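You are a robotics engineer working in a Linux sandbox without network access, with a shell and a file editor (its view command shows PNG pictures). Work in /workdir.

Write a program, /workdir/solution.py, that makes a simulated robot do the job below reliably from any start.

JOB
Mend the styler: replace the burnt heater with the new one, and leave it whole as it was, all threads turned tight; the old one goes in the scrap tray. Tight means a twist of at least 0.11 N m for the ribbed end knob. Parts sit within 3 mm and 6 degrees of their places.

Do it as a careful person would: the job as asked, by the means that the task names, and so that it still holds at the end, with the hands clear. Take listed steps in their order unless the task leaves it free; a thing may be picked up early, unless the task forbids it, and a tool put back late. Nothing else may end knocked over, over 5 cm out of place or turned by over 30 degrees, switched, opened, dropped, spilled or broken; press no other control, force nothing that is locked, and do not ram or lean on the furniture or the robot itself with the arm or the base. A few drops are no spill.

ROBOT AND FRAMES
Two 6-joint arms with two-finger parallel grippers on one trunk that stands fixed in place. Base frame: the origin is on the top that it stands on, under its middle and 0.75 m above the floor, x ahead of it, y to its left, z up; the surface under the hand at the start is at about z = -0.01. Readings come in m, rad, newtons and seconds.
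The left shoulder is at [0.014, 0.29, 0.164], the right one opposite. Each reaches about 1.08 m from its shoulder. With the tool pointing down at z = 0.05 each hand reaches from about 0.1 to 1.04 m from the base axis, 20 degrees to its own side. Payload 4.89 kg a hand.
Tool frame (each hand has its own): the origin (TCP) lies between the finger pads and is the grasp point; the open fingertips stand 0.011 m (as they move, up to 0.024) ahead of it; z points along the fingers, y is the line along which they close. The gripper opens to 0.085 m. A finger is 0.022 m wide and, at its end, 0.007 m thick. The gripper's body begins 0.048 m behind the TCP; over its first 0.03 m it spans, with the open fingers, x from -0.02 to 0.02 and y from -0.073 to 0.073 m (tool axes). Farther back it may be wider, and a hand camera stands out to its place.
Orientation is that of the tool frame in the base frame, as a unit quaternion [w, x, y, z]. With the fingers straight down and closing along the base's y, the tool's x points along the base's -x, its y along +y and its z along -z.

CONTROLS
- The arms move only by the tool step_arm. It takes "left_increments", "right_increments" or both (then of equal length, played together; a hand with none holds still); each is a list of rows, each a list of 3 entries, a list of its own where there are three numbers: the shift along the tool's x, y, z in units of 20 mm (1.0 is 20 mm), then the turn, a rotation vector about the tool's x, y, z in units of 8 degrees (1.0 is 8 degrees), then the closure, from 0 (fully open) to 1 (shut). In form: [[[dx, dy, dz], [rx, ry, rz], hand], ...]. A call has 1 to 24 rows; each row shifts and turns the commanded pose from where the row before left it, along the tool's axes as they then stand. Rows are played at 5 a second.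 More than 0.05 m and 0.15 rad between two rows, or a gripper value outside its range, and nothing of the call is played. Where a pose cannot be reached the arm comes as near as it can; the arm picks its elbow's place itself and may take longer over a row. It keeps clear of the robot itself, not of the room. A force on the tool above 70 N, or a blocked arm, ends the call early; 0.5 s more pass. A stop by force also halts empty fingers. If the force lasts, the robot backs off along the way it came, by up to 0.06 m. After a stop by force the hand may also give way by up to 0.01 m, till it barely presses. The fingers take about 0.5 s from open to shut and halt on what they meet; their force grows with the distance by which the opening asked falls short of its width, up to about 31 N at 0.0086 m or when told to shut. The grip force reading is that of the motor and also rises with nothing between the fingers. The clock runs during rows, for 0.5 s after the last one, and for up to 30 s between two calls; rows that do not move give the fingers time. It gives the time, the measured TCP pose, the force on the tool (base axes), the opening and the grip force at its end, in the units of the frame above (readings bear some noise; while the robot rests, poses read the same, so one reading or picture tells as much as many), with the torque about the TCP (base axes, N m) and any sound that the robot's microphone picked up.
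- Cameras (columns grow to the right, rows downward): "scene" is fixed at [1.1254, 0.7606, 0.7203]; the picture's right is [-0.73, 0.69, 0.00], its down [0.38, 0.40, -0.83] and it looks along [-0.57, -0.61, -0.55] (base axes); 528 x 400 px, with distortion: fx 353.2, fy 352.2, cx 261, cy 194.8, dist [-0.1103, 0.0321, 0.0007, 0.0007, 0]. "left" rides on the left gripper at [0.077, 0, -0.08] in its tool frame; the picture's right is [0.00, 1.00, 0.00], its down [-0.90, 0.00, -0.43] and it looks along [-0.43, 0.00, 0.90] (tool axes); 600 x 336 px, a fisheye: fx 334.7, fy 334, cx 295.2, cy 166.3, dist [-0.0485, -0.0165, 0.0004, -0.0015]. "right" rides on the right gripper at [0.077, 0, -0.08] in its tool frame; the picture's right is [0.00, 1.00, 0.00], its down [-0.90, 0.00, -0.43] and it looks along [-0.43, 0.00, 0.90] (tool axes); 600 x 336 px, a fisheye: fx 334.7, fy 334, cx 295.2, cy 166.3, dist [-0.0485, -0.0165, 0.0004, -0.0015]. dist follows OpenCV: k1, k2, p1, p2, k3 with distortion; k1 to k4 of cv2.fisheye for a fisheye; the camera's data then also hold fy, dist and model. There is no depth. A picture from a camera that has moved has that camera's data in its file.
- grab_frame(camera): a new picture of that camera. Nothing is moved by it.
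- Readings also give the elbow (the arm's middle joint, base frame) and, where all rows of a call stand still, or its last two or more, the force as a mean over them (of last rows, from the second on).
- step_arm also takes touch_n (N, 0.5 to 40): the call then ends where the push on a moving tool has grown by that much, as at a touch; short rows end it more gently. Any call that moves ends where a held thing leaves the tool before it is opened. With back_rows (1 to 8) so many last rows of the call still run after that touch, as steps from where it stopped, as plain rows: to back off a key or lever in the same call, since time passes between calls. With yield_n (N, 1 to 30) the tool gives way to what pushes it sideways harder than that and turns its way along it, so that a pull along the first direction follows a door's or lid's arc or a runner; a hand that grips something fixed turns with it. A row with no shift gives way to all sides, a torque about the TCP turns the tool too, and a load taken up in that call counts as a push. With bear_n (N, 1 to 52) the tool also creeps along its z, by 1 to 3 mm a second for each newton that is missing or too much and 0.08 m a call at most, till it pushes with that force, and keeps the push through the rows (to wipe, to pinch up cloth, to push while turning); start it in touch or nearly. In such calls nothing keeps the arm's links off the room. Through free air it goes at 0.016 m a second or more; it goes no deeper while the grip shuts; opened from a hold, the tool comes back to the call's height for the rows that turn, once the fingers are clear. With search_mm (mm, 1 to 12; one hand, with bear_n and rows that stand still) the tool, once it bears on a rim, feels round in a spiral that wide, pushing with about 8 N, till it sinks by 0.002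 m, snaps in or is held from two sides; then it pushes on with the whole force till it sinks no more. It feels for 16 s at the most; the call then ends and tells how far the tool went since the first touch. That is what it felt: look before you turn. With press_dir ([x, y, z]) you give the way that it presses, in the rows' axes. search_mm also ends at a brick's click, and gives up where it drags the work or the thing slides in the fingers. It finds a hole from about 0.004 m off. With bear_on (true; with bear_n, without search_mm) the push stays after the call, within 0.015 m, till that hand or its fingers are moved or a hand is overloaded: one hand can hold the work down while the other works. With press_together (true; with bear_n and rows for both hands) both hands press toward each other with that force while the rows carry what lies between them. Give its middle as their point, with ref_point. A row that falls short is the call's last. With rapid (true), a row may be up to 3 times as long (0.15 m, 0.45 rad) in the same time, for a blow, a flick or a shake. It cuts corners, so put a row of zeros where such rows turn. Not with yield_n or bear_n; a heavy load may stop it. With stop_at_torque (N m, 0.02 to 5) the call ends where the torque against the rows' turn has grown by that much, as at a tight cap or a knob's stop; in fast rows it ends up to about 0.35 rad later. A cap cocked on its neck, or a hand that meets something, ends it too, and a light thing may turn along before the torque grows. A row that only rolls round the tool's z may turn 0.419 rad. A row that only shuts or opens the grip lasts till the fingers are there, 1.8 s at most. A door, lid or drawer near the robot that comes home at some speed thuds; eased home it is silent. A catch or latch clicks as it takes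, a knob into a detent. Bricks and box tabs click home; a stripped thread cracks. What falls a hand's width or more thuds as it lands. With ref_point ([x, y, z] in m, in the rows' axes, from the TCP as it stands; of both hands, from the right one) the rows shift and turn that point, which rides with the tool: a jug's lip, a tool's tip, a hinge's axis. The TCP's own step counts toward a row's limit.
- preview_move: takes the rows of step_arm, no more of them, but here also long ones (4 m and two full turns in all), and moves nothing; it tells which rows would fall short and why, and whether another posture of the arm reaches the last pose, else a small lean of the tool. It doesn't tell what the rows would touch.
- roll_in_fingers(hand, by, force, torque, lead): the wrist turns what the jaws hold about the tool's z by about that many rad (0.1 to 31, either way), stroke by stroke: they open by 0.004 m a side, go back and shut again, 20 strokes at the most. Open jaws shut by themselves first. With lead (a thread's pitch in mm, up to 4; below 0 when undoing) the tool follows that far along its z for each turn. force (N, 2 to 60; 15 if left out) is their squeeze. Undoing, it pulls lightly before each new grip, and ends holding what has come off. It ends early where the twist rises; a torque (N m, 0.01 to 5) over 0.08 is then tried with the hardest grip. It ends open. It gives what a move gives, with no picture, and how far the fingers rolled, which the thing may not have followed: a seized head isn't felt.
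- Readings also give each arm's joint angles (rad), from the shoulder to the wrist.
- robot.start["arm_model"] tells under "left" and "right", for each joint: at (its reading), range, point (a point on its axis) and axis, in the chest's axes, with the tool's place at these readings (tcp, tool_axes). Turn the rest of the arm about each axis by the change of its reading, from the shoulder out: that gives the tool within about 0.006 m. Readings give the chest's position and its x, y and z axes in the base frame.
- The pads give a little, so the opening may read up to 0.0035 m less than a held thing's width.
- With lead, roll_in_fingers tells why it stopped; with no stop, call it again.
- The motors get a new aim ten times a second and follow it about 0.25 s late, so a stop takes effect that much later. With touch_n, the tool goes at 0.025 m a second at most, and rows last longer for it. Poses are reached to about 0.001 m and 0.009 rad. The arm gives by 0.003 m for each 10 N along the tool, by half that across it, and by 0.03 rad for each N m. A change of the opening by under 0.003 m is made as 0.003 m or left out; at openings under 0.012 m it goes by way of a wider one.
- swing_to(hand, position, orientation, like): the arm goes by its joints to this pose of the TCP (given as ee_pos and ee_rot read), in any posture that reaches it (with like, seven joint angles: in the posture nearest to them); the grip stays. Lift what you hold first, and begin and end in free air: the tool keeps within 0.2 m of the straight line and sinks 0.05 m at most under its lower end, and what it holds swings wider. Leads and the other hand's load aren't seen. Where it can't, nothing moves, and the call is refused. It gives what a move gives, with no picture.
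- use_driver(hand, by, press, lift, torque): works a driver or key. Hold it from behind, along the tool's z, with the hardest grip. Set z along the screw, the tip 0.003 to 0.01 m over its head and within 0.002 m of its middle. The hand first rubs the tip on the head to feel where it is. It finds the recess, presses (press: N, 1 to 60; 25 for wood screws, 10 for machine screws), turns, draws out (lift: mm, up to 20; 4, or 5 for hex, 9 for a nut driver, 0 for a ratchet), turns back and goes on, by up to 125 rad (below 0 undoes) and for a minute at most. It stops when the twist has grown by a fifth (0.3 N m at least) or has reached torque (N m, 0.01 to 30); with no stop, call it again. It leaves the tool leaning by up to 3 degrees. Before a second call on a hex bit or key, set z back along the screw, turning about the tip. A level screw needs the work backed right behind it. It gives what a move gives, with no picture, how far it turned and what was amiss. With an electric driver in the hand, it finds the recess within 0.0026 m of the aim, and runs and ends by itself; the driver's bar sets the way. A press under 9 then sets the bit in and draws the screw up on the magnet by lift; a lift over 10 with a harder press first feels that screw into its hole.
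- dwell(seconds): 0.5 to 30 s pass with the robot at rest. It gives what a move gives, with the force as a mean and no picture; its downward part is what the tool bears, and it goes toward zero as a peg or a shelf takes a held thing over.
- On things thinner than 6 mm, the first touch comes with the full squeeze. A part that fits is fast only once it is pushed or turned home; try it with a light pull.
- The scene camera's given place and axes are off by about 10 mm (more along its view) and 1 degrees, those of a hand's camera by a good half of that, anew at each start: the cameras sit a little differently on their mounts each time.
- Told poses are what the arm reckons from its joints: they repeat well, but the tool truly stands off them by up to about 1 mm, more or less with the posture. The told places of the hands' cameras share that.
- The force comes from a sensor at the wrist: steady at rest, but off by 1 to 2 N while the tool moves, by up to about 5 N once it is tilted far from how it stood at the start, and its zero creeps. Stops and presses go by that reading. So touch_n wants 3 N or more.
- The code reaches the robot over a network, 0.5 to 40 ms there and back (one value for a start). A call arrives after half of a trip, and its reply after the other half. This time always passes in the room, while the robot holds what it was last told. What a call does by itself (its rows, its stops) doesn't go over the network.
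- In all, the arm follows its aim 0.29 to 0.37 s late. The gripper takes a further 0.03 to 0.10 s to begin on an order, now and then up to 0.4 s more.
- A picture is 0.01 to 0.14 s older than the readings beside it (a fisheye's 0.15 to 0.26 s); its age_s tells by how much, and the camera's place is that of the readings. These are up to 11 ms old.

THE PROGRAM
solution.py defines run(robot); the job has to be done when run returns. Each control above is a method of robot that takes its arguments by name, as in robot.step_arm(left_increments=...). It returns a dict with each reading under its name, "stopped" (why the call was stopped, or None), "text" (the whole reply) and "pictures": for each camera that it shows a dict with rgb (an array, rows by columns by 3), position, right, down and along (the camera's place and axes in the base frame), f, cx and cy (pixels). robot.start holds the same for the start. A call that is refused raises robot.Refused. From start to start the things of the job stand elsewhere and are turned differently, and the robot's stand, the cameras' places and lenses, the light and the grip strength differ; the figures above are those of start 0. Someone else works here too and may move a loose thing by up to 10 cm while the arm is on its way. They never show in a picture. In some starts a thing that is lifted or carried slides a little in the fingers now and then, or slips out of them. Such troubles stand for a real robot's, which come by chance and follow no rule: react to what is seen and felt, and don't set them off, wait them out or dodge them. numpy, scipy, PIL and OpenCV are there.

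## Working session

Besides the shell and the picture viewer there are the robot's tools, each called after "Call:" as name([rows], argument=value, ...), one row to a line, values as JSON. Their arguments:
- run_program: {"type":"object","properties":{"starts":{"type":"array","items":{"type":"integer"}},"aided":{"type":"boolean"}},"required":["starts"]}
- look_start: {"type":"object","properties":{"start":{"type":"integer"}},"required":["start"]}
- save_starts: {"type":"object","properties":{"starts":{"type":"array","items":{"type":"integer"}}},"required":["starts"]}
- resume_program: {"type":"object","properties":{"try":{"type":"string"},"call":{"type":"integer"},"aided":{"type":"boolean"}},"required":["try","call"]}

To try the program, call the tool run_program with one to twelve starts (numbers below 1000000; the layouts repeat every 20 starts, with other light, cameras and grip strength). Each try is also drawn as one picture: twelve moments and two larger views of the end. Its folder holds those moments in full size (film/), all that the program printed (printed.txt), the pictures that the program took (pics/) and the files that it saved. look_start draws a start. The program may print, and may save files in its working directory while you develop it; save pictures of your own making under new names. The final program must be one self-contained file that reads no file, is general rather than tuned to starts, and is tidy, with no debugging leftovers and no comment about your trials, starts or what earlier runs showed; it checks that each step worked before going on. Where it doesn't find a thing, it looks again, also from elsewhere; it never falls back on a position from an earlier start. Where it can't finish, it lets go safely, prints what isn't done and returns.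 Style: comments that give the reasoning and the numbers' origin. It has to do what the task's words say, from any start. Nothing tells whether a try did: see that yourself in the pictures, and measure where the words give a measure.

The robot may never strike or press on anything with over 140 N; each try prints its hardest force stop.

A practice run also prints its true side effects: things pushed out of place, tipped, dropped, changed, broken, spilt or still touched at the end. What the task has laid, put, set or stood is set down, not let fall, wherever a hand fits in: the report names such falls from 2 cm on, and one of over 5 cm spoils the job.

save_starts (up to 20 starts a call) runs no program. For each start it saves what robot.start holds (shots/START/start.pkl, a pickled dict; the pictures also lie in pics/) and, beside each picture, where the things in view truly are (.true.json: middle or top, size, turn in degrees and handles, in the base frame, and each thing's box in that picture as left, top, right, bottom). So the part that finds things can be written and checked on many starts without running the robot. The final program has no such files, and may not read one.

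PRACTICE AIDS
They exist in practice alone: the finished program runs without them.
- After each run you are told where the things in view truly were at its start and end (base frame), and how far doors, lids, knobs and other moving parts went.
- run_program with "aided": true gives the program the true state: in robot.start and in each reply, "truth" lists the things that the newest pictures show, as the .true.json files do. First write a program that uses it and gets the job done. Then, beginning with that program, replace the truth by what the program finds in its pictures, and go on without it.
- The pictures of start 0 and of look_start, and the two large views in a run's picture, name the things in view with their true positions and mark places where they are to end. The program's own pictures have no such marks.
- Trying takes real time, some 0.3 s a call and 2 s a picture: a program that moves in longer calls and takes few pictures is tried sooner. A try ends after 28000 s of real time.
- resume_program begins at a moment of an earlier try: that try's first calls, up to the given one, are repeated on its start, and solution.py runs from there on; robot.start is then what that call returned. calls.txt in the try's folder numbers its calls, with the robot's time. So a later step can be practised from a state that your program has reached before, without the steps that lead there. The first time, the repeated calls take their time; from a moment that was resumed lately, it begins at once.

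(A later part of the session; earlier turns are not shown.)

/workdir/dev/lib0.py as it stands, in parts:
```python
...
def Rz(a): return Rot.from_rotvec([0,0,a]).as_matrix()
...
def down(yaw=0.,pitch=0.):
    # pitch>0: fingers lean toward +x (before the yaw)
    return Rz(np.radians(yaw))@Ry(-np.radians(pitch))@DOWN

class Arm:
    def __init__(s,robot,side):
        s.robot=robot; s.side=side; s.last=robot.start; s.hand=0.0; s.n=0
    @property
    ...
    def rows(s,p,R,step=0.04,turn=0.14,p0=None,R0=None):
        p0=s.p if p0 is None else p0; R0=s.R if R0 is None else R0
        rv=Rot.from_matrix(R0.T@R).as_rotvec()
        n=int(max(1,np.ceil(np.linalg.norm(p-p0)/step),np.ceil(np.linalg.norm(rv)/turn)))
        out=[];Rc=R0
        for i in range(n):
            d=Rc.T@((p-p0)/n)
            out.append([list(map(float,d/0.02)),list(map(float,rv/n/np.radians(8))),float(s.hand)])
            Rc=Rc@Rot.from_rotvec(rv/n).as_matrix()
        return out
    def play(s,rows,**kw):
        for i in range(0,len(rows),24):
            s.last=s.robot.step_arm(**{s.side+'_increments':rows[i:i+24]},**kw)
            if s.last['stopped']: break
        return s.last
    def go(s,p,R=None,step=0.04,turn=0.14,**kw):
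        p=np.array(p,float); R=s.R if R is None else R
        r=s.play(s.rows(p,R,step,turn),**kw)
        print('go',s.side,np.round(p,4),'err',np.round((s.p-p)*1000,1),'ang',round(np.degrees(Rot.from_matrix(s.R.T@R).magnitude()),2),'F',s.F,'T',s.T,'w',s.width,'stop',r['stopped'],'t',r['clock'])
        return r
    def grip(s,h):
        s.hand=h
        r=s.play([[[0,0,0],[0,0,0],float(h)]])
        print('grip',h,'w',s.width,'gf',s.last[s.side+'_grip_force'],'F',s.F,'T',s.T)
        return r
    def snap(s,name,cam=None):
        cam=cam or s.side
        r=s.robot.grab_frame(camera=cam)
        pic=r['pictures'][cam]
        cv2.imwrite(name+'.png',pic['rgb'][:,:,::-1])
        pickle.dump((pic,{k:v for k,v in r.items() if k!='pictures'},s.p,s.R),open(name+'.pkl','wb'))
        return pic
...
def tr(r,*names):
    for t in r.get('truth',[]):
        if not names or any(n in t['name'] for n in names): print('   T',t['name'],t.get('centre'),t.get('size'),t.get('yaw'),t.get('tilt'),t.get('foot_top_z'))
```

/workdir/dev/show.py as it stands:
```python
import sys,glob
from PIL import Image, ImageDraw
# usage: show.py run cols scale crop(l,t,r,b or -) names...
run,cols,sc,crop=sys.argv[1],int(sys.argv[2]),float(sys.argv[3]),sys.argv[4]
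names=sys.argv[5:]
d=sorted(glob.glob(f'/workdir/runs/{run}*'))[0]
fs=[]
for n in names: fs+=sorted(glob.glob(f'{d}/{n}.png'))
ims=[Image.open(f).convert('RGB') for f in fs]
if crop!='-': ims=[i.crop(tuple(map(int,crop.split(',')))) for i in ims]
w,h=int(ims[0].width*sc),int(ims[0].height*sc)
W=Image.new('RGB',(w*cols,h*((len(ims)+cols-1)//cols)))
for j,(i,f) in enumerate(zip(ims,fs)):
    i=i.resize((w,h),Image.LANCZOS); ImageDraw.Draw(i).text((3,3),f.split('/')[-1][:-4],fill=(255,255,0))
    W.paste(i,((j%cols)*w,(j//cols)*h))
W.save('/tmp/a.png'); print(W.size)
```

```bash
cd /workdir; cat runs/004_start0/calls.txt | tail -12; cat > dev/e3.py <<'EOF'
def run(robot):
    L=Arm(robot,'left'); A=Arm(robot,'right')
    A.hand=0.85
    S=np.array([0.747,-0.005,0])
    def T(*n): tr(robot.grab_frame(camera='left'),*n)
    A.go(S+[0,0,0.24],step=0.01); L.snap('s0')
    A.go(S+[0,0,0.24],down(90),turn=0.14); A.go(S+[0,0,0.24],down(0)); A.snap('t0')
    P=np.array([0.56,-0.12,0])
    A.go(P+[0,0,0.24]); A.go(P+[0,0,0.05]); A.go(P+[0,0,0.02],step=0.005,touch_n=4); A.snap('t1')
    A.grip(0.5); A.go(P+[0,0,0.08]); A.snap('t2'); tr(A.last); A.go(P+[0,0,0.24])
    A.hand=0.3
    A.go(S+[0,0,0.24]); A.snap('t3'); A.go(S+[0,0,0.2]); A.snap('t4')
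    A.go(S+[0,0,0.183],step=0.01); A.grip(0.75); A.snap('t5')
    for z in (0.186,0.19,0.2,0.22): A.go(S+[0,0,z],step=0.004)
    A.go(S+[0,0,0.28],step=0.01); L.snap('s1'); T('barrel','handle','shield'); A.snap('t6')
    P=np.array([0.56,-0.04,0])
    A.go(P+[0,0,0.28]); A.go(P+[0,0,0.1]); A.go(P+[0,0,0.06],step=0.005,touch_n=4)
    A.grip(0.3); A.go(P+[0,0,0.13]); A.snap('t7'); A.go(P+[0,0,0.24])
    A.hand=0.4
    A.go(S+[0,0,0.24]); A.snap('u0'); A.go(S+[0,0,0.2]); A.snap('u1')
    A.go(S+[0,0,0.173],step=0.01); A.grip(0.8); A.snap('u2')
    for z in (0.176,0.18,0.19,0.21): A.go(S+[0,0,z],step=0.004)
    A.go(S+[0,0,0.28],step=0.01); L.snap('s2'); T('heater','handle','shield'); A.snap('u3')
    P=np.array([0.56,0.04,0])
    A.go(P+[0,0,0.28]); A.go(P+[0,0,0.1]); A.go(P+[0,0,0.05],step=0.005,touch_n=4)
    A.grip(0.4); A.go(P+[0,0,0.13]); A.snap('u4'); A.go(P+[0,0,0.24])
    A.hand=0.5
    A.go(S+[0,0,0.24]); A.snap('v0'); A.go(S+[0,0,0.2]); A.snap('v1')
    A.go(S+[0,0,0.165],step=0.01); A.grip(0.9); A.snap('v2')
    for z in (0.167,0.17,0.18,0.2): A.go(S+[0,0,z],step=0.004)
    A.go(S+[0,0,0.27],step=0.01); L.snap('s3'); T('heater','handle'); A.snap('v3')
EOF
cat dev/lib0.py dev/e3.py > solution.py
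```

```text
7 10.9 s step_arm
8 12.0 s step_arm
9 12.0 s grab_frame
10 81.0 s roll_in_fingers
11 81.0 s grab_frame
12 81.0 s grab_frame
13 146.5 s roll_in_fingers
14 146.5 s grab_frame
15 146.5 s grab_frame
16 207.5 s roll_in_fingers
17 207.6 s grab_frame
18 207.6 s grab_frame
```

Call:
resume_program(try="004_start0", call=16, aided=true)

```text
start 0: the program ran to its end; ended at 280 s after 72 calls; force stops 0; side effects: hb burnt is still touched; picture: runs/005_start0/film.png
truly, at the start (base frame, m): new heater middle [0.646, -0.012, 0.028], turned -33.0 degrees; heat shield middle [0.747, -0.005, 0.133], turned 180.0 degrees; bristle barrel middle [0.747, -0.005, 0.138], turned 180.0 degrees; ribbed end knob middle [0.747, -0.005, 0.184], turned 180.0 degrees; scrap tray top [0.972, 0.0, 0.006], turned 180.0 degrees; styler leaflet middle [0.726, -0.331, 0.123], turned 178.0 degrees; styler handle middle [0.747, -0.005, 0.096], turned 180.0 degrees
truly, at the end (base frame, m): new heater middle [0.646, -0.012, 0.028], turned -33.0 degrees; heat shield middle [0.559, 0.04, 0.032], turned -176.0 degrees; bristle barrel middle [0.559, -0.04, 0.037], turned -175.0 degrees; ribbed end knob middle [0.561, -0.12, 0.013], turned 179.0 degrees; burnt heater middle [0.747, -0.005, 0.234], turned -176.0 degrees; scrap tray top [0.972, 0.0, 0.006], turned 180.0 degrees; styler handle middle [0.747, -0.005, 0.096], turned -177.0 degrees; green work board middle [0.747, -0.06, 0.019], turned 180.0 degrees; scrap tray middle [0.972, 0.0, 0.015], turned 180.0 degrees; styler leaflet middle [0.726, -0.331, 0.123], turned 178.0 degrees
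new heater [0.646, -0.012, 0.028] [0.018, 0.017, 0.052] -33.0 0 [0.002, 0.054]
   T heat shield [0.746, -0.005, 0.24] [0.026, 0.026, 0.06] -176.0 0 [0.21, 0.27]
   T burnt heater [0.747, -0.005, 0.129] [0.018, 0.017, 0.052] -176.0 0 [0.103, 0.155]
   T styler handle [0.747, -0.005, 0.096] [0.037, 0.037, 0.181] -177.0 0 [0.005, 0.186]
go right [0.56 0.04 0.28] err [0.6 0.8 0.4] ang 0.11 F [0.  0.2 0.4] T [ 0.    0.02 -0.01] w 0.0259 stop None t 260.2
go right [0.56 0.04 0.1 ] err [-0.9 -0.3  0. ] ang 0.11 F [-0.1 -0.1  0.4] T [0.03 0.   0.01] w 0.0259 stop None t 261.9
go right [0.56 0.04 0.05] err [-0.8  0.2 22.4] ang 0.11 F [0.5 0.1 1.3] T [0.04 0.01 0.01] w 0.0259 stop stopped in row 9 (right hand): the force on the tool changed by as much as was asked; the commanded pose now lies on the row's line, as far along as the tool got t 264.1
grip 0.4 w 0.0508 gf 0.0 F [0.1 0.  0.8] T [0.01 0.02 0.01]
go right [0.56 0.04 0.13] err [ 0.5 -0.2  0.7] ang 0.0 F [ 0.  -0.1  0.3] T [ 0.05  0.   -0.01] w 0.0508 stop None t 266.3
go right [0.56 0.04 0.24] err [ 0.7  0.2 -1.3] ang 0.0 F [-0.3 -0.2 -0.3] T [ 0.04 -0.04 -0.02] w 0.0508 stop None t 267.7
go right [ 0.747 -0.005  0.24 ] err [-0.2 -0.8 -1.5] ang 0.34 F [0.  0.1 0.4] T [ 0.   -0.01 -0.01] w 0.0427 stop None t 269.4
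go right [ 0.747 -0.005  0.2  ] err [ 0.4 -0.5  0.9] ang 0.11 F [0.3 0.2 0.5] T [-0.02  0.05  0.01] w 0.0427 stop None t 270.3
go right [ 0.747 -0.005  0.165] err [-0.2  0.   0. ] ang 0.0 F [ 0.1 -0.2  0.7] T [0.04 0.04 0.01] w 0.0427 stop None t 271.8
grip 0.9 w 0.0175 gf 26.7 F [ 0.1 -0.3  0.8] T [0.04 0.02 0.01]
go right [ 0.747 -0.005  0.167] err [ 0.   0.2 -0.8] ang 0.0 F [ 0.2 -0.4  0.1] T [0.06 0.02 0.  ] w 0.0175 stop None t 274.0
go right [ 0.747 -0.005  0.17 ] err [-0.1  0.2  0.2] ang 0.0 F [-0.1 -0.1  0.1] T [ 0.02  0.01 -0.01] w 0.0175 stop None t 274.9
go right [ 0.747 -0.005  0.18 ] err [ 0.3 -0.2  0.1] ang 0.0 F [ 0.   0.2 -0.6] T [ 0.   -0.01 -0.01] w 0.0175 stop None t 276.2
go right [ 0.747 -0.005  0.2  ] err [ 0.3 -0.2  0.5] ang 0.0 F [ 0.   0.1 -0.4] T [ 0.   -0.01  0.  ] w 0.0175 stop None t 277.9
go right [ 0.747 -0.005  0.27 ] err [-0.3 -0.3 -0.8] ang 0.0 F [-0.3  0.2 -0.3] T [-0.03 -0.06 -0.02] w 0.0175 stop None t 280.0
   T new heater [0.646, -0.012, 0.028] [0.018, 0.017, 0.052] -33.0 0 [0.002, 0.054]
   T burnt heater [0.747, -0.005, 0.234] [0.018, 0.017, 0.052] -176.0 0 [0.208, 0.26]
   T styler handle [0.747, -0.005, 0.096] [0.037, 0.037, 0.181] -177.0 0 [0.005, 0.186]
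```

```bash
cd /workdir; head -n 42 runs/005_start0/printed.txt | cut -c1-150; python3 dev/show.py 005 4 1.25 130,0,470,336 's?' 't?' 'u?' 'v?'
```

```text
go right [ 0.747 -0.005  0.24 ] err [ 0.1  0.2 -0.2] ang 0.0 F [ 0.   0.1 -0.3] T [-0.01  0.    0.  ] w 0.0252 stop None t 208.8
go right [ 0.747 -0.005  0.24 ] err [ 0.2  0.3 -0.3] ang 0.36 F [ 0.2 -0.1 -0.1] T [0.03 0.05 0.01] w 0.0252 stop None t 211.6
go right [ 0.747 -0.005  0.24 ] err [0.  0.5 0.1] ang 0.2 F [0.1 0.1 0.3] T [0.   0.03 0.  ] w 0.0252 stop None t 214.7
go right [ 0.56 -0.12  0.24] err [-0.2  0.4  0.3] ang 0.11 F [0.3 0.4 0.3] T [-0.05  0.04  0.  ] w 0.0252 stop None t 216.6
go right [ 0.56 -0.12  0.05] err [-0.7  0.  -0.4] ang 0.16 F [-0.2  0.3  0.3] T [-0.02 -0.02  0.01] w 0.0252 stop None t 218.3
go right [ 0.56 -0.12  0.02] err [1.2 0.1 9.5] ang 0.11 F [0.3 0.3 0.9] T [-0.01 -0.02 -0.01] w 0.0252 stop stopped in row 6 (right hand): the force o
grip 0.5 w 0.043 gf 0.1 F [0.  0.1 0.5] T [0.   0.01 0.  ]
go right [ 0.56 -0.12  0.08] err [-1.  -0.1 -0.1] ang 0.0 F [-0.1  0.   0.2] T [-0.02  0.   -0.01] w 0.043 stop None t 222.3
   T new heater [0.646, -0.012, 0.028] [0.018, 0.017, 0.052] -33.0 0 [0.002, 0.054]
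   T heat shield [0.746, -0.005, 0.133] [0.026, 0.026, 0.06] -176.0 0 [0.103, 0.163]
   T bristle barrel [0.746, -0.005, 0.138] [0.046, 0.043, 0.07] -175.0 0 [0.103, 0.173]
   T ribbed end knob [0.561, -0.12, 0.013] [0.026, 0.025, 0.022] 179.0 0 [0.002, 0.024]
   T scrap tray None [0.114, 0.094] 180.0 None None
   T styler handle [0.747, -0.005, 0.096] [0.037, 0.037, 0.181] -177.0 0 [0.005, 0.186]
   T green work board [0.747, -0.06, 0.019] [0.62, 0.3, 0.057] 180.0 0 [-0.01, 0.047]
   T styler leaflet [0.726, -0.331, 0.123] [0.42, 0.193, 0.265] 178.0 0 [-0.01, 0.255]
   T scrap tray [0.972, 0.0, 0.015] [0.12, 0.1, 0.025] 180.0 0 [0.002, 0.027]
go right [ 0.56 -0.12  0.24] err [ 0.5 -0.1 -0.2] ang 0.16 F [-0.5  0.4 -0.1] T [-0.04 -0.05 -0.01] w 0.043 stop None t 224.1
go right [ 0.747 -0.005  0.24 ] err [ 0.4 -1.3 -1.1] ang 0.26 F [-0.2  0.   0.3] T [ 0.01 -0.04  0.01] w 0.0598 stop None t 226.0
go right [ 0.747 -0.005  0.2  ] err [-0.2  0.5  1. ] ang 0.11 F [0.1 0.1 0.6] T [ 0.01  0.02 -0.01] w 0.0598 stop None t 226.9
go right [ 0.747 -0.005  0.183] err [ 0.6 -0.1 -0.3] ang 0.11 F [ 0.3 -0.3  0.6] T [0.06 0.04 0.  ] w 0.0598 stop None t 228.0
grip 0.75 w 0.0339 gf 30.6 F [-0.2  0.1  1.5] T [0.04 0.   0.  ]
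go right [ 0.747 -0.005  0.186] err [-0.6 -1.   0. ] ang 0.11 F [0.1 0.2 0.2] T [ 0.02  0.   -0.01] w 0.0339 stop None t 230.3
go right [ 0.747 -0.005  0.19 ] err [ 0.4  1.  -0.5] ang 0.11 F [-0.2 -0.3 -0.5] T [ 0.01 -0.05 -0.01] w 0.0339 stop None t 231.4
go right [ 0.747 -0.005  0.2  ] err [-0.1  0.3  0. ] ang 0.16 F [ 0.   0.2 -0.1] T [-0.03 -0.01 -0.01] w 0.0339 stop None t 232.7
go right [ 0.747 -0.005  0.22 ] err [-0.1 -1.   0.1] ang 0.16 F [0.3 0.3 0. ] T [-0.05  0.05 -0.01] w 0.0339 stop None t 234.6
go right [ 0.747 -0.005  0.28 ] err [ 0.2  0.4 -0.2] ang 0.16 F [ 0.   0.3 -0.1] T [-0.05  0.01  0.  ] w 0.0339 stop None t 236.4
   T heat shield [0.746, -0.005, 0.133] [0.026, 0.026, 0.06] -177.0 0 [0.103, 0.163]
   T bristle barrel [0.746, -0.005, 0.235] [0.046, 0.043, 0.07] -175.0 0 [0.2, 0.27]
   T styler handle [0.747, -0.005, 0.096] [0.037, 0.037, 0.181] -177.0 0 [0.005, 0.186]
go right [ 0.56 -0.04  0.28] err [0.2 0.3 0.4] ang 0.16 F [ 0.3  0.3 -0.3] T [-0.02  0.05  0.  ] w 0.0339 stop None t 238.2
go right [ 0.56 -0.04  0.1 ] err [-0.7  0.1 -0.2] ang 0.11 F [0.  0.  0.2] T [ 0.   -0.01  0.01] w 0.0339 stop None t 239.9
go right [ 0.56 -0.04  0.06] err [-0.6 -0.1 22. ] ang 0.11 F [-0.1  0.1  1.6] T [-0.02 -0.03  0.  ] w 0.0339 stop stopped in row 6 (right hand): the f
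grip 0.3 w 0.0598 gf 0.0 F [ 0.1 -0.1  0.4] T [0.02 0.02 0.  ]
go right [ 0.56 -0.04  0.13] err [-0.1  0.3 -0.7] ang 0.0 F [-0.3  0.2  0. ] T [-0.02 -0.04 -0.01] w 0.0598 stop None t 243.8
go right [ 0.56 -0.04  0.24] err [1.1 0.3 1.1] ang 0.0 F [-0.1  0.1  0. ] T [-0.01 -0.01  0.  ] w 0.0598 stop None t 245.2
go right [ 0.747 -0.005  0.24 ] err [-0.5 -1.2 -1.6] ang 0.16 F [0.  0.1 0.3] T [0. 0. 0.] w 0.0511 stop None t 246.9
go right [ 0.747 -0.005  0.2  ] err [1.1 0.1 0.2] ang 0.16 F [0.  0.2 0.3] T [-0.02  0.01  0.  ] w 0.0511 stop None t 247.8
go right [ 0.747 -0.005  0.173] err [-0.3  0.3  0.4] ang 0.0 F [0.2 0.2 0.5] T [-0.01  0.04  0.01] w 0.0511 stop None t 249.1
grip 0.8 w 0.0259 gf 30.4 F [0.3 0.  0.7] T [0.   0.04 0.01]
go right [ 0.747 -0.005  0.176] err [-0.4  0.4 -0.8] ang 0.0 F [-0.1 -0.2  0.2] T [ 0.03 -0.03  0.01] w 0.0259 stop None t 252.0
go right [ 0.747 -0.005  0.18 ] err [ 0.6 -0.3  0.8] ang 0.0 F [ 0.1  0.1 -0.2] T [-0.01  0.02  0.01] w 0.0259 stop None t 253.1
(1700, 2520)
```

View /tmp/a.png

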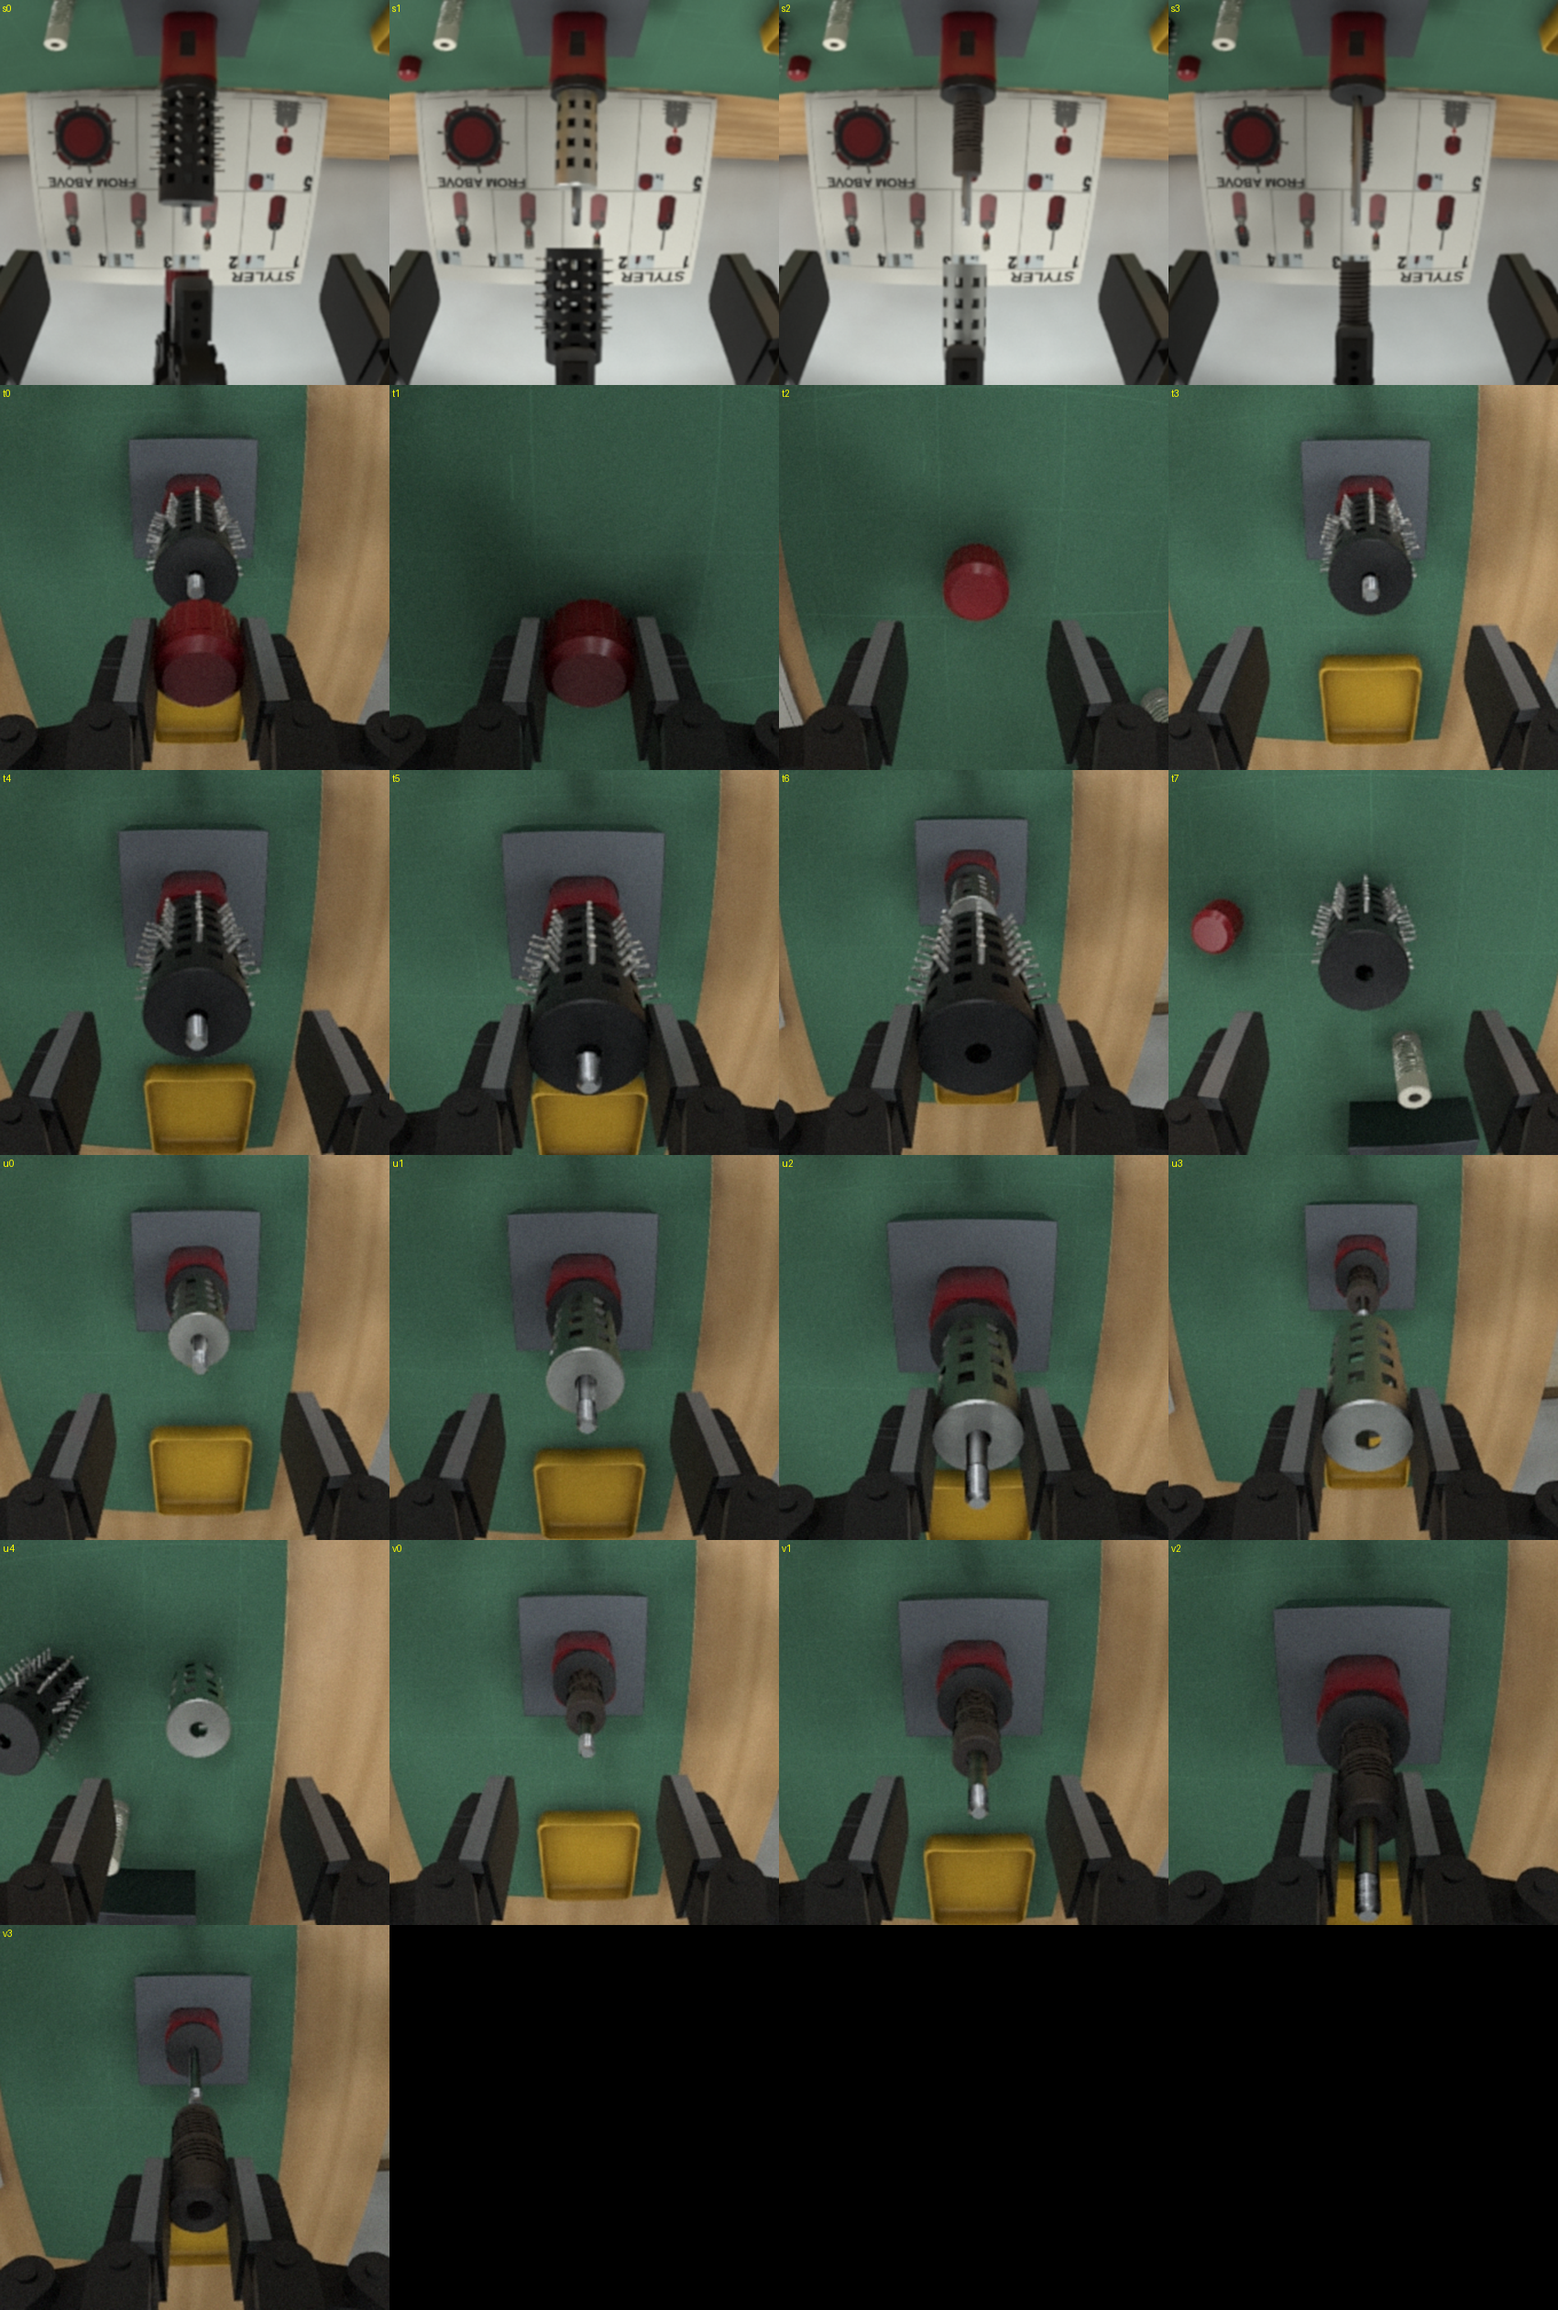

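```bash
cd /workdir; python3 - <<'EOF'
s=open('dev/lib0.py').read()
s=s.replace("s.hand=0.0; s.n=0","s.hand=0.0; s.n=0; s.cp=s.p; s.cR=s.R")
s=s.replace("p0=s.p if p0 is None else p0; R0=s.R if R0 is None else R0","p0=s.cp if p0 is None else p0; R0=s.cR if R0 is None else R0")
s=s.replace("R=s.R if R is None else R\n","R=s.cR if R is None else R\n")
s=s.replace("""        print('go',s.side""","""        s.cp,s.cR=p,R
        if r['stopped']: s.cp=s.p; s.cR=s.R
        print('go',s.side""")
s=s.replace("'stop',r['stopped']","'stop',(r['stopped'] or '')[:30]")
s=s.replace("    def grip(s,h):","""    def still(s,n=2):
        r=s.play([[[0,0,0],[0,0,0],float(s.hand)]]*n)
        print('   still err',np.round((s.p-s.cp)*1000,1),np.round(np.degrees(Rot.from_matrix(s.cR.T@s.R).as_rotvec()),2),'F',s.F,s.last.get(s.side+'_mean force'),'T',s.T,'w',s.width)
    def spin(s,ang,dz,rate=0.41,**kw):
        n=int(np.ceil(abs(ang)/rate))
        r=s.play([[[0,0,float(dz/n/0.02)],[0,0,float(ang/n/np.radians(8))],float(s.hand)]]*n,**kw)
        s.cp=s.cp+s.cR[:,2]*dz; s.cR=s.cR@Rz(ang)
        if r['stopped']: s.cp=s.p; s.cR=s.R
        print('spin',round(ang,2),'p',s.p,'err',np.round((s.p-s.cp)*1000,1),np.round(np.degrees(Rot.from_matrix(s.cR.T@s.R).as_rotvec()),2),'F',s.F,'T',s.T,'w',s.width,'q6',r[s.side+'_joint angles'][6],r['stopped'],r['clock'])
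        return r
    def grip(s,h):""")
open('dev/lib0.py','w').write(s)
EOF
cat > dev/e4.py <<'EOF'
def run(robot):
    t0=time.time()
    L=Arm(robot,'left'); A=Arm(robot,'right')
    S=np.array([0.747,-0.005,0])
    A.go([0.7,-0.1,0.33],down()); A.still(); A.still(); A.still(5)
    A.go(S+[0,0,0.24],down()); A.still(); A.still()
    A.go(S+[0.0005,0,0.24],down()); A.still()
    A.go(S+[0.001,0,0.24],down()); A.still()
    A.go(S+[0.0,0,0.24],down()); A.still()
    A.hand=0.55
    A.go(S+[0,0,0.199],down(),step=0.02); A.still()
    print(A.last["right joints allow a turn about the tool's z of"], A.last['right_joint angles'])
    hi,lo=A.last["right joints allow a turn about the tool's z of"]
    A.spin(hi-0.15,0)
    for i in range(8):
        A.grip(0.85)
        if i==0:
            A.spin(-0.3,0,rate=0.05); A.spin(0.0001,0); A.spin(-5.3,-0.001*5.6/6.283)
        else: A.spin(-5.6,-0.001*5.6/6.283)
        A.still()
        p=A.cp.copy()
        A.go(p+[0,0,0.002]); A.still(); tr(A.last,'knob','handle')
        if i in (0,7):
            A.go(p+[0,0,0.005]); A.still(); tr(robot.grab_frame(camera='right'),'knob','handle')
        A.go(p)
        A.grip(0.55)
        A.spin(5.6,0)
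        tr(robot.grab_frame(camera='right'),'knob','handle')
        print('real',time.time()-t0)
EOF
cat dev/lib0.py dev/e4.py > solution.py
```

```text
(no output)
```

Call:
run_program(starts=[0], aided=true)

```text
start 0: the program ran to its end; ended at 137 s after 96 calls; force stops 0; side effects: none; picture: runs/006_start0/film.png
truly, at the start (base frame, m): new heater middle [0.646, -0.012, 0.028], turned -33.0 degrees; heat shield middle [0.747, -0.005, 0.133], turned 180.0 degrees; bristle barrel middle [0.747, -0.005, 0.138], turned 180.0 degrees; ribbed end knob middle [0.747, -0.005, 0.184], turned 180.0 degrees; scrap tray top [0.972, 0.0, 0.006], turned 180.0 degrees; styler leaflet middle [0.726, -0.331, 0.123], turned 178.0 degrees; styler handle middle [0.747, -0.005, 0.096], turned 180.0 degrees
truly, at the end (base frame, m): new heater middle [0.646, -0.012, 0.028], turned -33.0 degrees; bristle barrel middle [0.747, -0.005, 0.138], turned -176.0 degrees; ribbed end knob middle [0.747, -0.005, 0.19], turned -135.0 degrees; scrap tray top [0.972, 0.0, 0.006], turned 180.0 degrees; styler handle middle [0.747, -0.005, 0.096], turned -176.0 degrees; green work board middle [0.747, -0.06, 0.019], turned 180.0 degrees; scrap tray middle [0.972, 0.0, 0.015], turned 180.0 degrees; styler leaflet middle [0.726, -0.331, 0.123], turned 178.0 degrees
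 F [ 0.   0.  -0.1] [-0.05, -0.07, -0.01] T [0.   0.01 0.  ] w 0.0259
   T ribbed end knob [0.747, -0.005, 0.192] [0.026, 0.025, 0.022] -94.0 0 [0.181, 0.203]
   T styler handle [0.747, -0.005, 0.096] [0.037, 0.037, 0.181] -176.0 0 [0.005, 0.186]
go right [ 0.747  -0.005   0.2052] err [-0.1 -0.3  3.1] ang 0.12 F [ 0.1 -0.1  0.2] T [ 0.03  0.02 -0.01] w 0.0259 stop  t 116.7
grip 0.55 w 0.0388 gf 0.1 F [ 0.1 -0.1  0.4] T [ 0.04  0.01 -0.01]
spin 5.6 p [ 0.7469 -0.0053  0.2083] err [-0.1 -0.3  3.1] [-0.07 -0.15  0.05] F [-0.2  0.1  0. ] T [-0.02 -0.03  0.01] w 0.0388 q6 2.843 None 121.3
   T ribbed end knob [0.747, -0.005, 0.19] [0.026, 0.025, 0.022] -94.0 0 [0.179, 0.201]
   T styler handle [0.747, -0.005, 0.096] [0.037, 0.037, 0.181] -176.0 0 [0.005, 0.186]
real 196.8354754447937
grip 0.85 w 0.0255 gf 30.3 F [-0.1  0.   0.4] T [ 0.   -0.02  0.02]
spin -5.6 p [ 0.7469 -0.0049  0.2096] err [-0.1  0.1  3.5] [-0.23  0.    0.25] F [ 0.3  0.1 -0.1] T [0.01 0.06 0.01] w 0.0255 q6 -2.752 None 125.9
   still err [-0.1  0.   3.6] [-0.23  0.    0.13] F [-0.2  0.1  0. ] [-0.09, 0.06, -0.02] T [ 0.01 -0.02  0.  ] w 0.0255
go right [ 0.747  -0.005   0.2081] err [-0.2 -0.2  3.5] ang 0.26 F [-0.1  0.4  0.2] T [-0.03  0.    0.01] w 0.0255 stop  t 127.9
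   still err [-0.2 -0.2  3.4] [-0.23  0.    0.13] F [0.1 0.2 0.2] [-0.11, 0.23, 0.07] T [0.   0.01 0.01] w 0.0255
   T ribbed end knob [0.747, -0.005, 0.193] [0.026, 0.025, 0.022] -134.0 0 [0.182, 0.204]
   T styler handle [0.747, -0.005, 0.096] [0.037, 0.037, 0.181] -176.0 0 [0.005, 0.186]
go right [ 0.747  -0.005   0.2111] err [0.  0.  3.7] ang 0.26 F [ 0.1 -0.2 -0.1] T [0.04 0.02 0.  ] w 0.0255 stop  t 129.9
   still err [0.  0.  3.5] [-0.23  0.    0.13] F [ 0.   0.1 -0.2] [0.03, 0.0, -0.19] T [-0.01 -0.01  0.  ] w 0.0255
   T ribbed end knob [0.747, -0.005, 0.196] [0.026, 0.025, 0.022] -134.0 0 [0.185, 0.207]
   T styler handle [0.747, -0.005, 0.096] [0.037, 0.037, 0.181] -176.0 0 [0.005, 0.186]
go right [ 0.747  -0.005   0.2061] err [-0.2 -0.2  3.8] ang 0.26 F [0.1 0.1 0.5] T [-0.01  0.02  0.02] w 0.0255 stop  t 131.9
grip 0.55 w 0.0388 gf 0.1 F [ 0.3 -0.1  0.6] T [0.02 0.04 0.01]
spin 5.6 p [ 0.7468 -0.0051  0.2095] err [-0.2 -0.1  3.4] [ 0.08 -0.22 -0.06] F [0.2 0.2 0.1] T [-0.02  0.04  0.  ] w 0.0388 q6 2.841 None 136.5
   T ribbed end knob [0.747, -0.005, 0.19] [0.026, 0.025, 0.022] -135.0 0 [0.179, 0.201]
   T styler handle [0.747, -0.005, 0.096] [0.037, 0.037, 0.181] -176.0 0 [0.005, 0.186]
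real 222.42454504966736
```

```bash
cd /workdir; sed -e 's/\[0.026, 0.025, 0.022\]//; s/\[0.037, 0.037, 0.181\]//' runs/006_start0/printed.txt | cut -c1-170 | awk 'NR<=48 || /T ribbed|real|still/' | head -90
```

```text
go right [ 0.7  -0.1   0.33] err [-0.5  0.  -0.2] ang 0.26 F [-0.1 -0.2  0.3] T [ 0.06 -0.02  0.01] w 0.0851 stop  t 1.9
   still err [-0.5  0.  -0.2] [0. 0. 0.] F [-0.3 -0.1  0.4] [-0.16, -0.17, 0.2] T [ 0.04 -0.04  0.01] w 0.0851
   still err [-0.5  0.  -0.3] [0. 0. 0.] F [ 0.  -0.3  0.2] [-0.16, -0.19, 0.21] T [0.07 0.   0.01] w 0.0851
   still err [-0.5  0.  -0.3] [0. 0. 0.] F [-0.1 -0.2  0.2] [-0.18, -0.21, 0.21] T [0.05 0.   0.01] w 0.0851
go right [ 0.747 -0.005  0.24 ] err [-0.9  0.4 -0.8] ang 0.16 F [0.3 0.1 0.3] T [0.01 0.05 0.01] w 0.0851 stop  t 7.4
   still err [-0.5  0.4 -0.5] [0. 0. 0.] F [ 0.1 -0.3  0.5] [0.02, -0.29, 0.16] T [0.07 0.   0.  ] w 0.0851
   still err [-0.5  0.5 -0.6] [0. 0. 0.] F [ 0.1 -0.2  0.1] [-0.01, -0.31, 0.16] T [0.05 0.02 0.  ] w 0.0851
go right [ 0.7475 -0.005   0.24  ] err [-0.2 -0.4 -0.4] ang 0.0 F [-0.2 -0.3  0.2] T [ 0.06 -0.03  0.  ] w 0.0851 stop  t 10.5
   still err [-0.2 -0.3 -0.4] [0. 0. 0.] F [-0.2 -0.1  0. ] [-0.14, -0.22, 0.15] T [ 0.02 -0.02  0.  ] w 0.0851
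go right [ 0.748 -0.005  0.24 ] err [ 0.1  0.6 -0.7] ang 0.0 F [ 0.1 -0.1  0. ] T [0.05 0.02 0.01] w 0.0851 stop  t 12.5
   still err [ 0.1  0.5 -0.8] [0. 0. 0.] F [0.1 0.1 0.1] [0.0, -0.08, 0.08] T [0.   0.01 0.01] w 0.0851
go right [ 0.747 -0.005  0.24 ] err [ 0.2 -0.2 -0.7] ang 0.0 F [ 0.  -0.3  0.2] T [0.06 0.   0.01] w 0.0851 stop  t 14.5
   still err [-0.5  0.2 -0.5] [0. 0. 0.] F [ 0.1 -0.3  0. ] [0.13, 0.01, 0.22] T [0.06 0.02 0.02] w 0.0851
go right [ 0.747 -0.005  0.199] err [-0.4  0.8 -0.3] ang 0.16 F [0.  0.  0.5] T [ 0.01 -0.01  0.03] w 0.0381 stop  t 16.9
   still err [-0.3  0.8 -0.3] [0. 0. 0.] F [-0.2  0.   0.5] [-0.14, -0.07, 0.51] T [ 0.01 -0.03  0.01] w 0.0381
[2.618, -3.316] [0.377, 0.785, 0.0, 0.846, 1.63, 1.571, 0.377]
spin 2.47 p [ 0.7466 -0.0042  0.1984] err [-0.4  0.8 -0.6] [ 0.15 -0.07  0.06] F [-0.1  0.1  0.2] T [0.01 0.   0.01] w 0.0381 q6 2.845 None 20.1
grip 0.85 w 0.0248 gf 31.0 F [ 0.  -0.2  0.8] T [ 0.01 -0.03  0.  ]
spin -0.3 p [ 0.7469 -0.0046  0.1986] err [-0.1  0.4 -0.4] [ 0.21 -0.15  0.24] F [ 0.5 -0.5  0.6] T [ 0.02  0.05 -0.04] w 0.0248 q6 2.548 None 23.1
spin 0.0 p [ 0.7469 -0.0046  0.1985] err [-0.1  0.4 -0.5] [ 0.21 -0.15  0.24] F [ 0.5 -0.4  0.6] T [ 0.02  0.03 -0.02] w 0.0248 q6 2.548 None 24.0
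spin -5.3 p [ 0.7471 -0.0047  0.1995] err [ 0.1  0.3 -0.4] [ 0.   0.  -0.1] F [ 0.1 -0.4  0.6] T [0.04 0.   0.  ] w 0.0248 q6 -2.759 None 27.4
   still err [ 0.1  0.3 -0.4] [ 0.   0.  -0.1] F [-0.3 -0.5  0.7] [-0.04, -0.49, 0.57] T [ 0.06 -0.05  0.  ] w 0.0248
go right [ 0.747  -0.005   0.2019] err [-0.1  0.3 -1.1] ang 0.1 F [ 0.  -0.4 -2.3] T [0.09 0.01 0.  ] w 0.0248 stop  t 29.4
   still err [ 0.   0.3 -1.1] [ 0.   0.  -0.1] F [ 0.  -0.4 -2.3] [-0.11, -0.29, -2.16] T [0.07 0.   0.01] w 0.0248
   T ribbed end knob [0.747, -0.005, 0.186]  141.0 0 [0.175, 0.197]
   T styler handle [0.747, -0.005, 0.097]  -176.0 0 [0.006, 0.187]
go right [ 0.747  -0.005   0.2049] err [-0.2  0.1 -1.1] ang 0.1 F [-0.2 -0.2 -2.5] T [ 0.03 -0.01  0.01] w 0.0248 stop  t 31.4
   still err [-0.2  0.1 -1. ] [ 0.   0.  -0.1] F [-0.2 -0.2 -2.4] [-0.12, -0.1, -2.38] T [ 0.05 -0.03  0.01] w 0.0248
   T ribbed end knob [0.747, -0.005, 0.189]  141.0 0 [0.178, 0.2]
   T styler handle [0.747, -0.005, 0.1]  -176.0 0 [0.009, 0.19]
go right [ 0.747  -0.005   0.1999] err [ 0.   0.  -0.3] ang 0.1 F [-0.1 -0.2 -0.8] T [ 0.03 -0.02 -0.02] w 0.0248 stop  t 33.4
grip 0.55 w 0.0381 gf 0.1 F [0.1 0.3 0.3] T [-0.02  0.03 -0.01]
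spin 5.6 p [ 0.747  -0.0049  0.1996] err [ 0.   0.1 -0.3] [ 0.15 -0.07 -0.06] F [-0.1  0.1  0.1] T [ 0.   -0.02  0.01] w 0.0381 q6 2.843 None 38.0
   T ribbed end knob [0.747, -0.005, 0.185]  141.0 0 [0.174, 0.196]
   T styler handle [0.747, -0.005, 0.096]  -177.0 0 [0.005, 0.186]
real 61.731367111206055
grip 0.85 w 0.0252 gf 30.4 F [-0.3 -0.1  0.7] T [-0.03 -0.07  0.01]
spin -5.6 p [ 0.747  -0.0049  0.2017] err [0.  0.1 0.9] [ 0.   0.  -0.1] F [-0.4  0.2 -2.6] T [-0.04 -0.04  0.  ] w 0.0252 q6 -2.758 None 43.6
   still err [0.  0.1 0.8] [ 0.   0.  -0.1] F [-0.3  0.4 -2.7] [-0.24, 0.22, -2.46] T [-0.05 -0.03 -0.01] w 0.0252
go right [ 0.747  -0.005   0.2028] err [-0.1  0.1  0.7] ang 0.1 F [-0.1  0.3 -2.8] T [-0.06  0.    0.  ] w 0.0252 stop  t 45.6
   still err [-0.1  0.1  0.7] [ 0.   0.  -0.1] F [-0.2  0.3 -2.6] [-0.11, 0.29, -2.53] T [-0.01 -0.01 -0.01] w 0.0252
   T ribbed end knob [0.747, -0.005, 0.189]  102.0 0 [0.178, 0.2]
   T styler handle [0.747, -0.005, 0.099]  -176.0 0 [0.008, 0.189]
go right [ 0.747  -0.005   0.2008] err [0.  0.1 0.9] ang 0.1 F [-0.2  0.1 -2.1] T [0.01 0.   0.02] w 0.0252 stop  t 47.6
grip 0.55 w 0.0385 gf 0.1 F [ 0.1  0.  -0.1] T [0.01 0.02 0.02]
spin 5.6 p [ 0.7471 -0.0049  0.2011] err [0.1 0.1 0.3] [ 0.33 -0.25 -0.2 ] F [-0.1 -0.1  0.2] T [ 0.02 -0.02  0.  ] w 0.0385 q6 2.84 None 53.2
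   T ribbed end knob [0.747, -0.005, 0.186]  102.0 0 [0.175, 0.197]
   T styler handle [0.747, -0.005, 0.096]  -177.0 0 [0.005, 0.186]
real 93.44709205627441
   still err [-0.3 -0.1  0.7] [-0.11  0.12 -0.1 ] F [ 0.2 -0.2 -0.8] [0.15, -0.11, -1.03] T [ 0.04  0.03 -0.01] w 0.0255
   still err [-0.1  0.2  1.1] [-0.11  0.12 -0.1 ] F [ 0.   0.2 -2.8] [-0.11, 0.05, -2.62] T [-0.03  0.02  0.  ] w 0.0255
   T ribbed end knob [0.747, -0.005, 0.189]  62.0 0 [0.178, 0.2]
   T ribbed end knob [0.747, -0.005, 0.187]  62.0 0 [0.176, 0.198]
real 117.1438307762146
   still err [-0.2 -0.3  1.3] [0.23 0.11 0.02] F [0.2 0.  0.3] [0.14, 0.14, 0.59] T [-0.01  0.02 -0.01] w 0.0255
   still err [ 0.  -0.3  0.4] [0.23 0.11 0.02] F [-0.3  0.3 -1.9] [-0.19, 0.3, -2.15] T [-0.05 -0.02  0.  ] w 0.0255
   T ribbed end knob [0.747, -0.005, 0.189]  23.0 0 [0.178, 0.2]
   T ribbed end knob [0.747, -0.005, 0.188]  23.0 0 [0.177, 0.199]
real 136.3279139995575
   still err [-0.1 -0.3  2. ] [-0.11  0.   -0.1 ] F [-0.1 -0.3  0.3] [-0.13, -0.23, 0.45] T [ 0.04 -0.01  0.01] w 0.0259
   still err [0.1 0.  1.2] [-0.11  0.   -0.1 ] F [ 0.  -0.1 -2.1] [-0.25, -0.03, -2.11] T [0.04 0.01 0.01] w 0.0259
   T ribbed end knob [0.747, -0.005, 0.19]  -16.0 0 [0.179, 0.201]
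   T ribbed end knob [0.747, -0.005, 0.188]  -16.0 0 [0.177, 0.199]
real 156.9096121788025
   still err [ 0.2 -0.2  2.2] [-0.23 -0.11  0.25] F [0.2 0.1 0.3] [0.0, -0.05, 0.22] T [0.01 0.03 0.  ] w 0.0259
   still err [0.  0.  1.4] [-0.23 -0.11  0.25] F [-0.3 -0.1 -2.3] [-0.17, 0.03, -2.48] T [ 0.06 -0.03  0.  ] w 0.0259
   T ribbed end knob [0.747, -0.005, 0.191]  -55.0 0 [0.179, 0.202]
   T ribbed end knob [0.747, -0.005, 0.189]  -55.0 0 [0.178, 0.2]
real 176.78483033180237
   still err [0. 0. 3.] [-0.   -0.11  0.02] F [-0.1  0.2  0.2] [-0.14, 0.08, -0.03] T [-0.01 -0.01  0.01] w 0.0259
   still err [0.  0.  2.9] [-0.   -0.11  0.02] F [ 0.   0.  -0.1] [-0.05, -0.07, -0.01] T [0.   0.01 0.  ] w 0.0259
   T ribbed end knob [0.747, -0.005, 0.192]  -94.0 0 [0.181, 0.203]
   T ribbed end knob [0.747, -0.005, 0.19]  -94.0 0 [0.179, 0.201]
real 196.8354754447937
   still err [-0.1  0.   3.6] [-0.23  0.    0.13] F [-0.2  0.1  0. ] [-0.09, 0.06, -0.02] T [ 0.01 -0.02  0.  ] w 0.0255
   still err [-0.2 -0.2  3.4] [-0.23  0.    0.13] F [0.1 0.2 0.2] [-0.11, 0.23, 0.07] T [0.   0.01 0.01] w 0.0255
   T ribbed end knob [0.747, -0.005, 0.193]  -134.0 0 [0.182, 0.204]
   still err [0.  0.  3.5] [-0.23  0.    0.13] F [ 0.   0.1 -0.2] [0.03, 0.0, -0.19] T [-0.01 -0.01  0.  ] w 0.0255
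   T ribbed end knob [0.747, -0.005, 0.196]  -134.0 0 [0.185, 0.207]
   T ribbed end knob [0.747, -0.005, 0.19]  -135.0 0 [0.179, 0.201]
real 222.42454504966736
```

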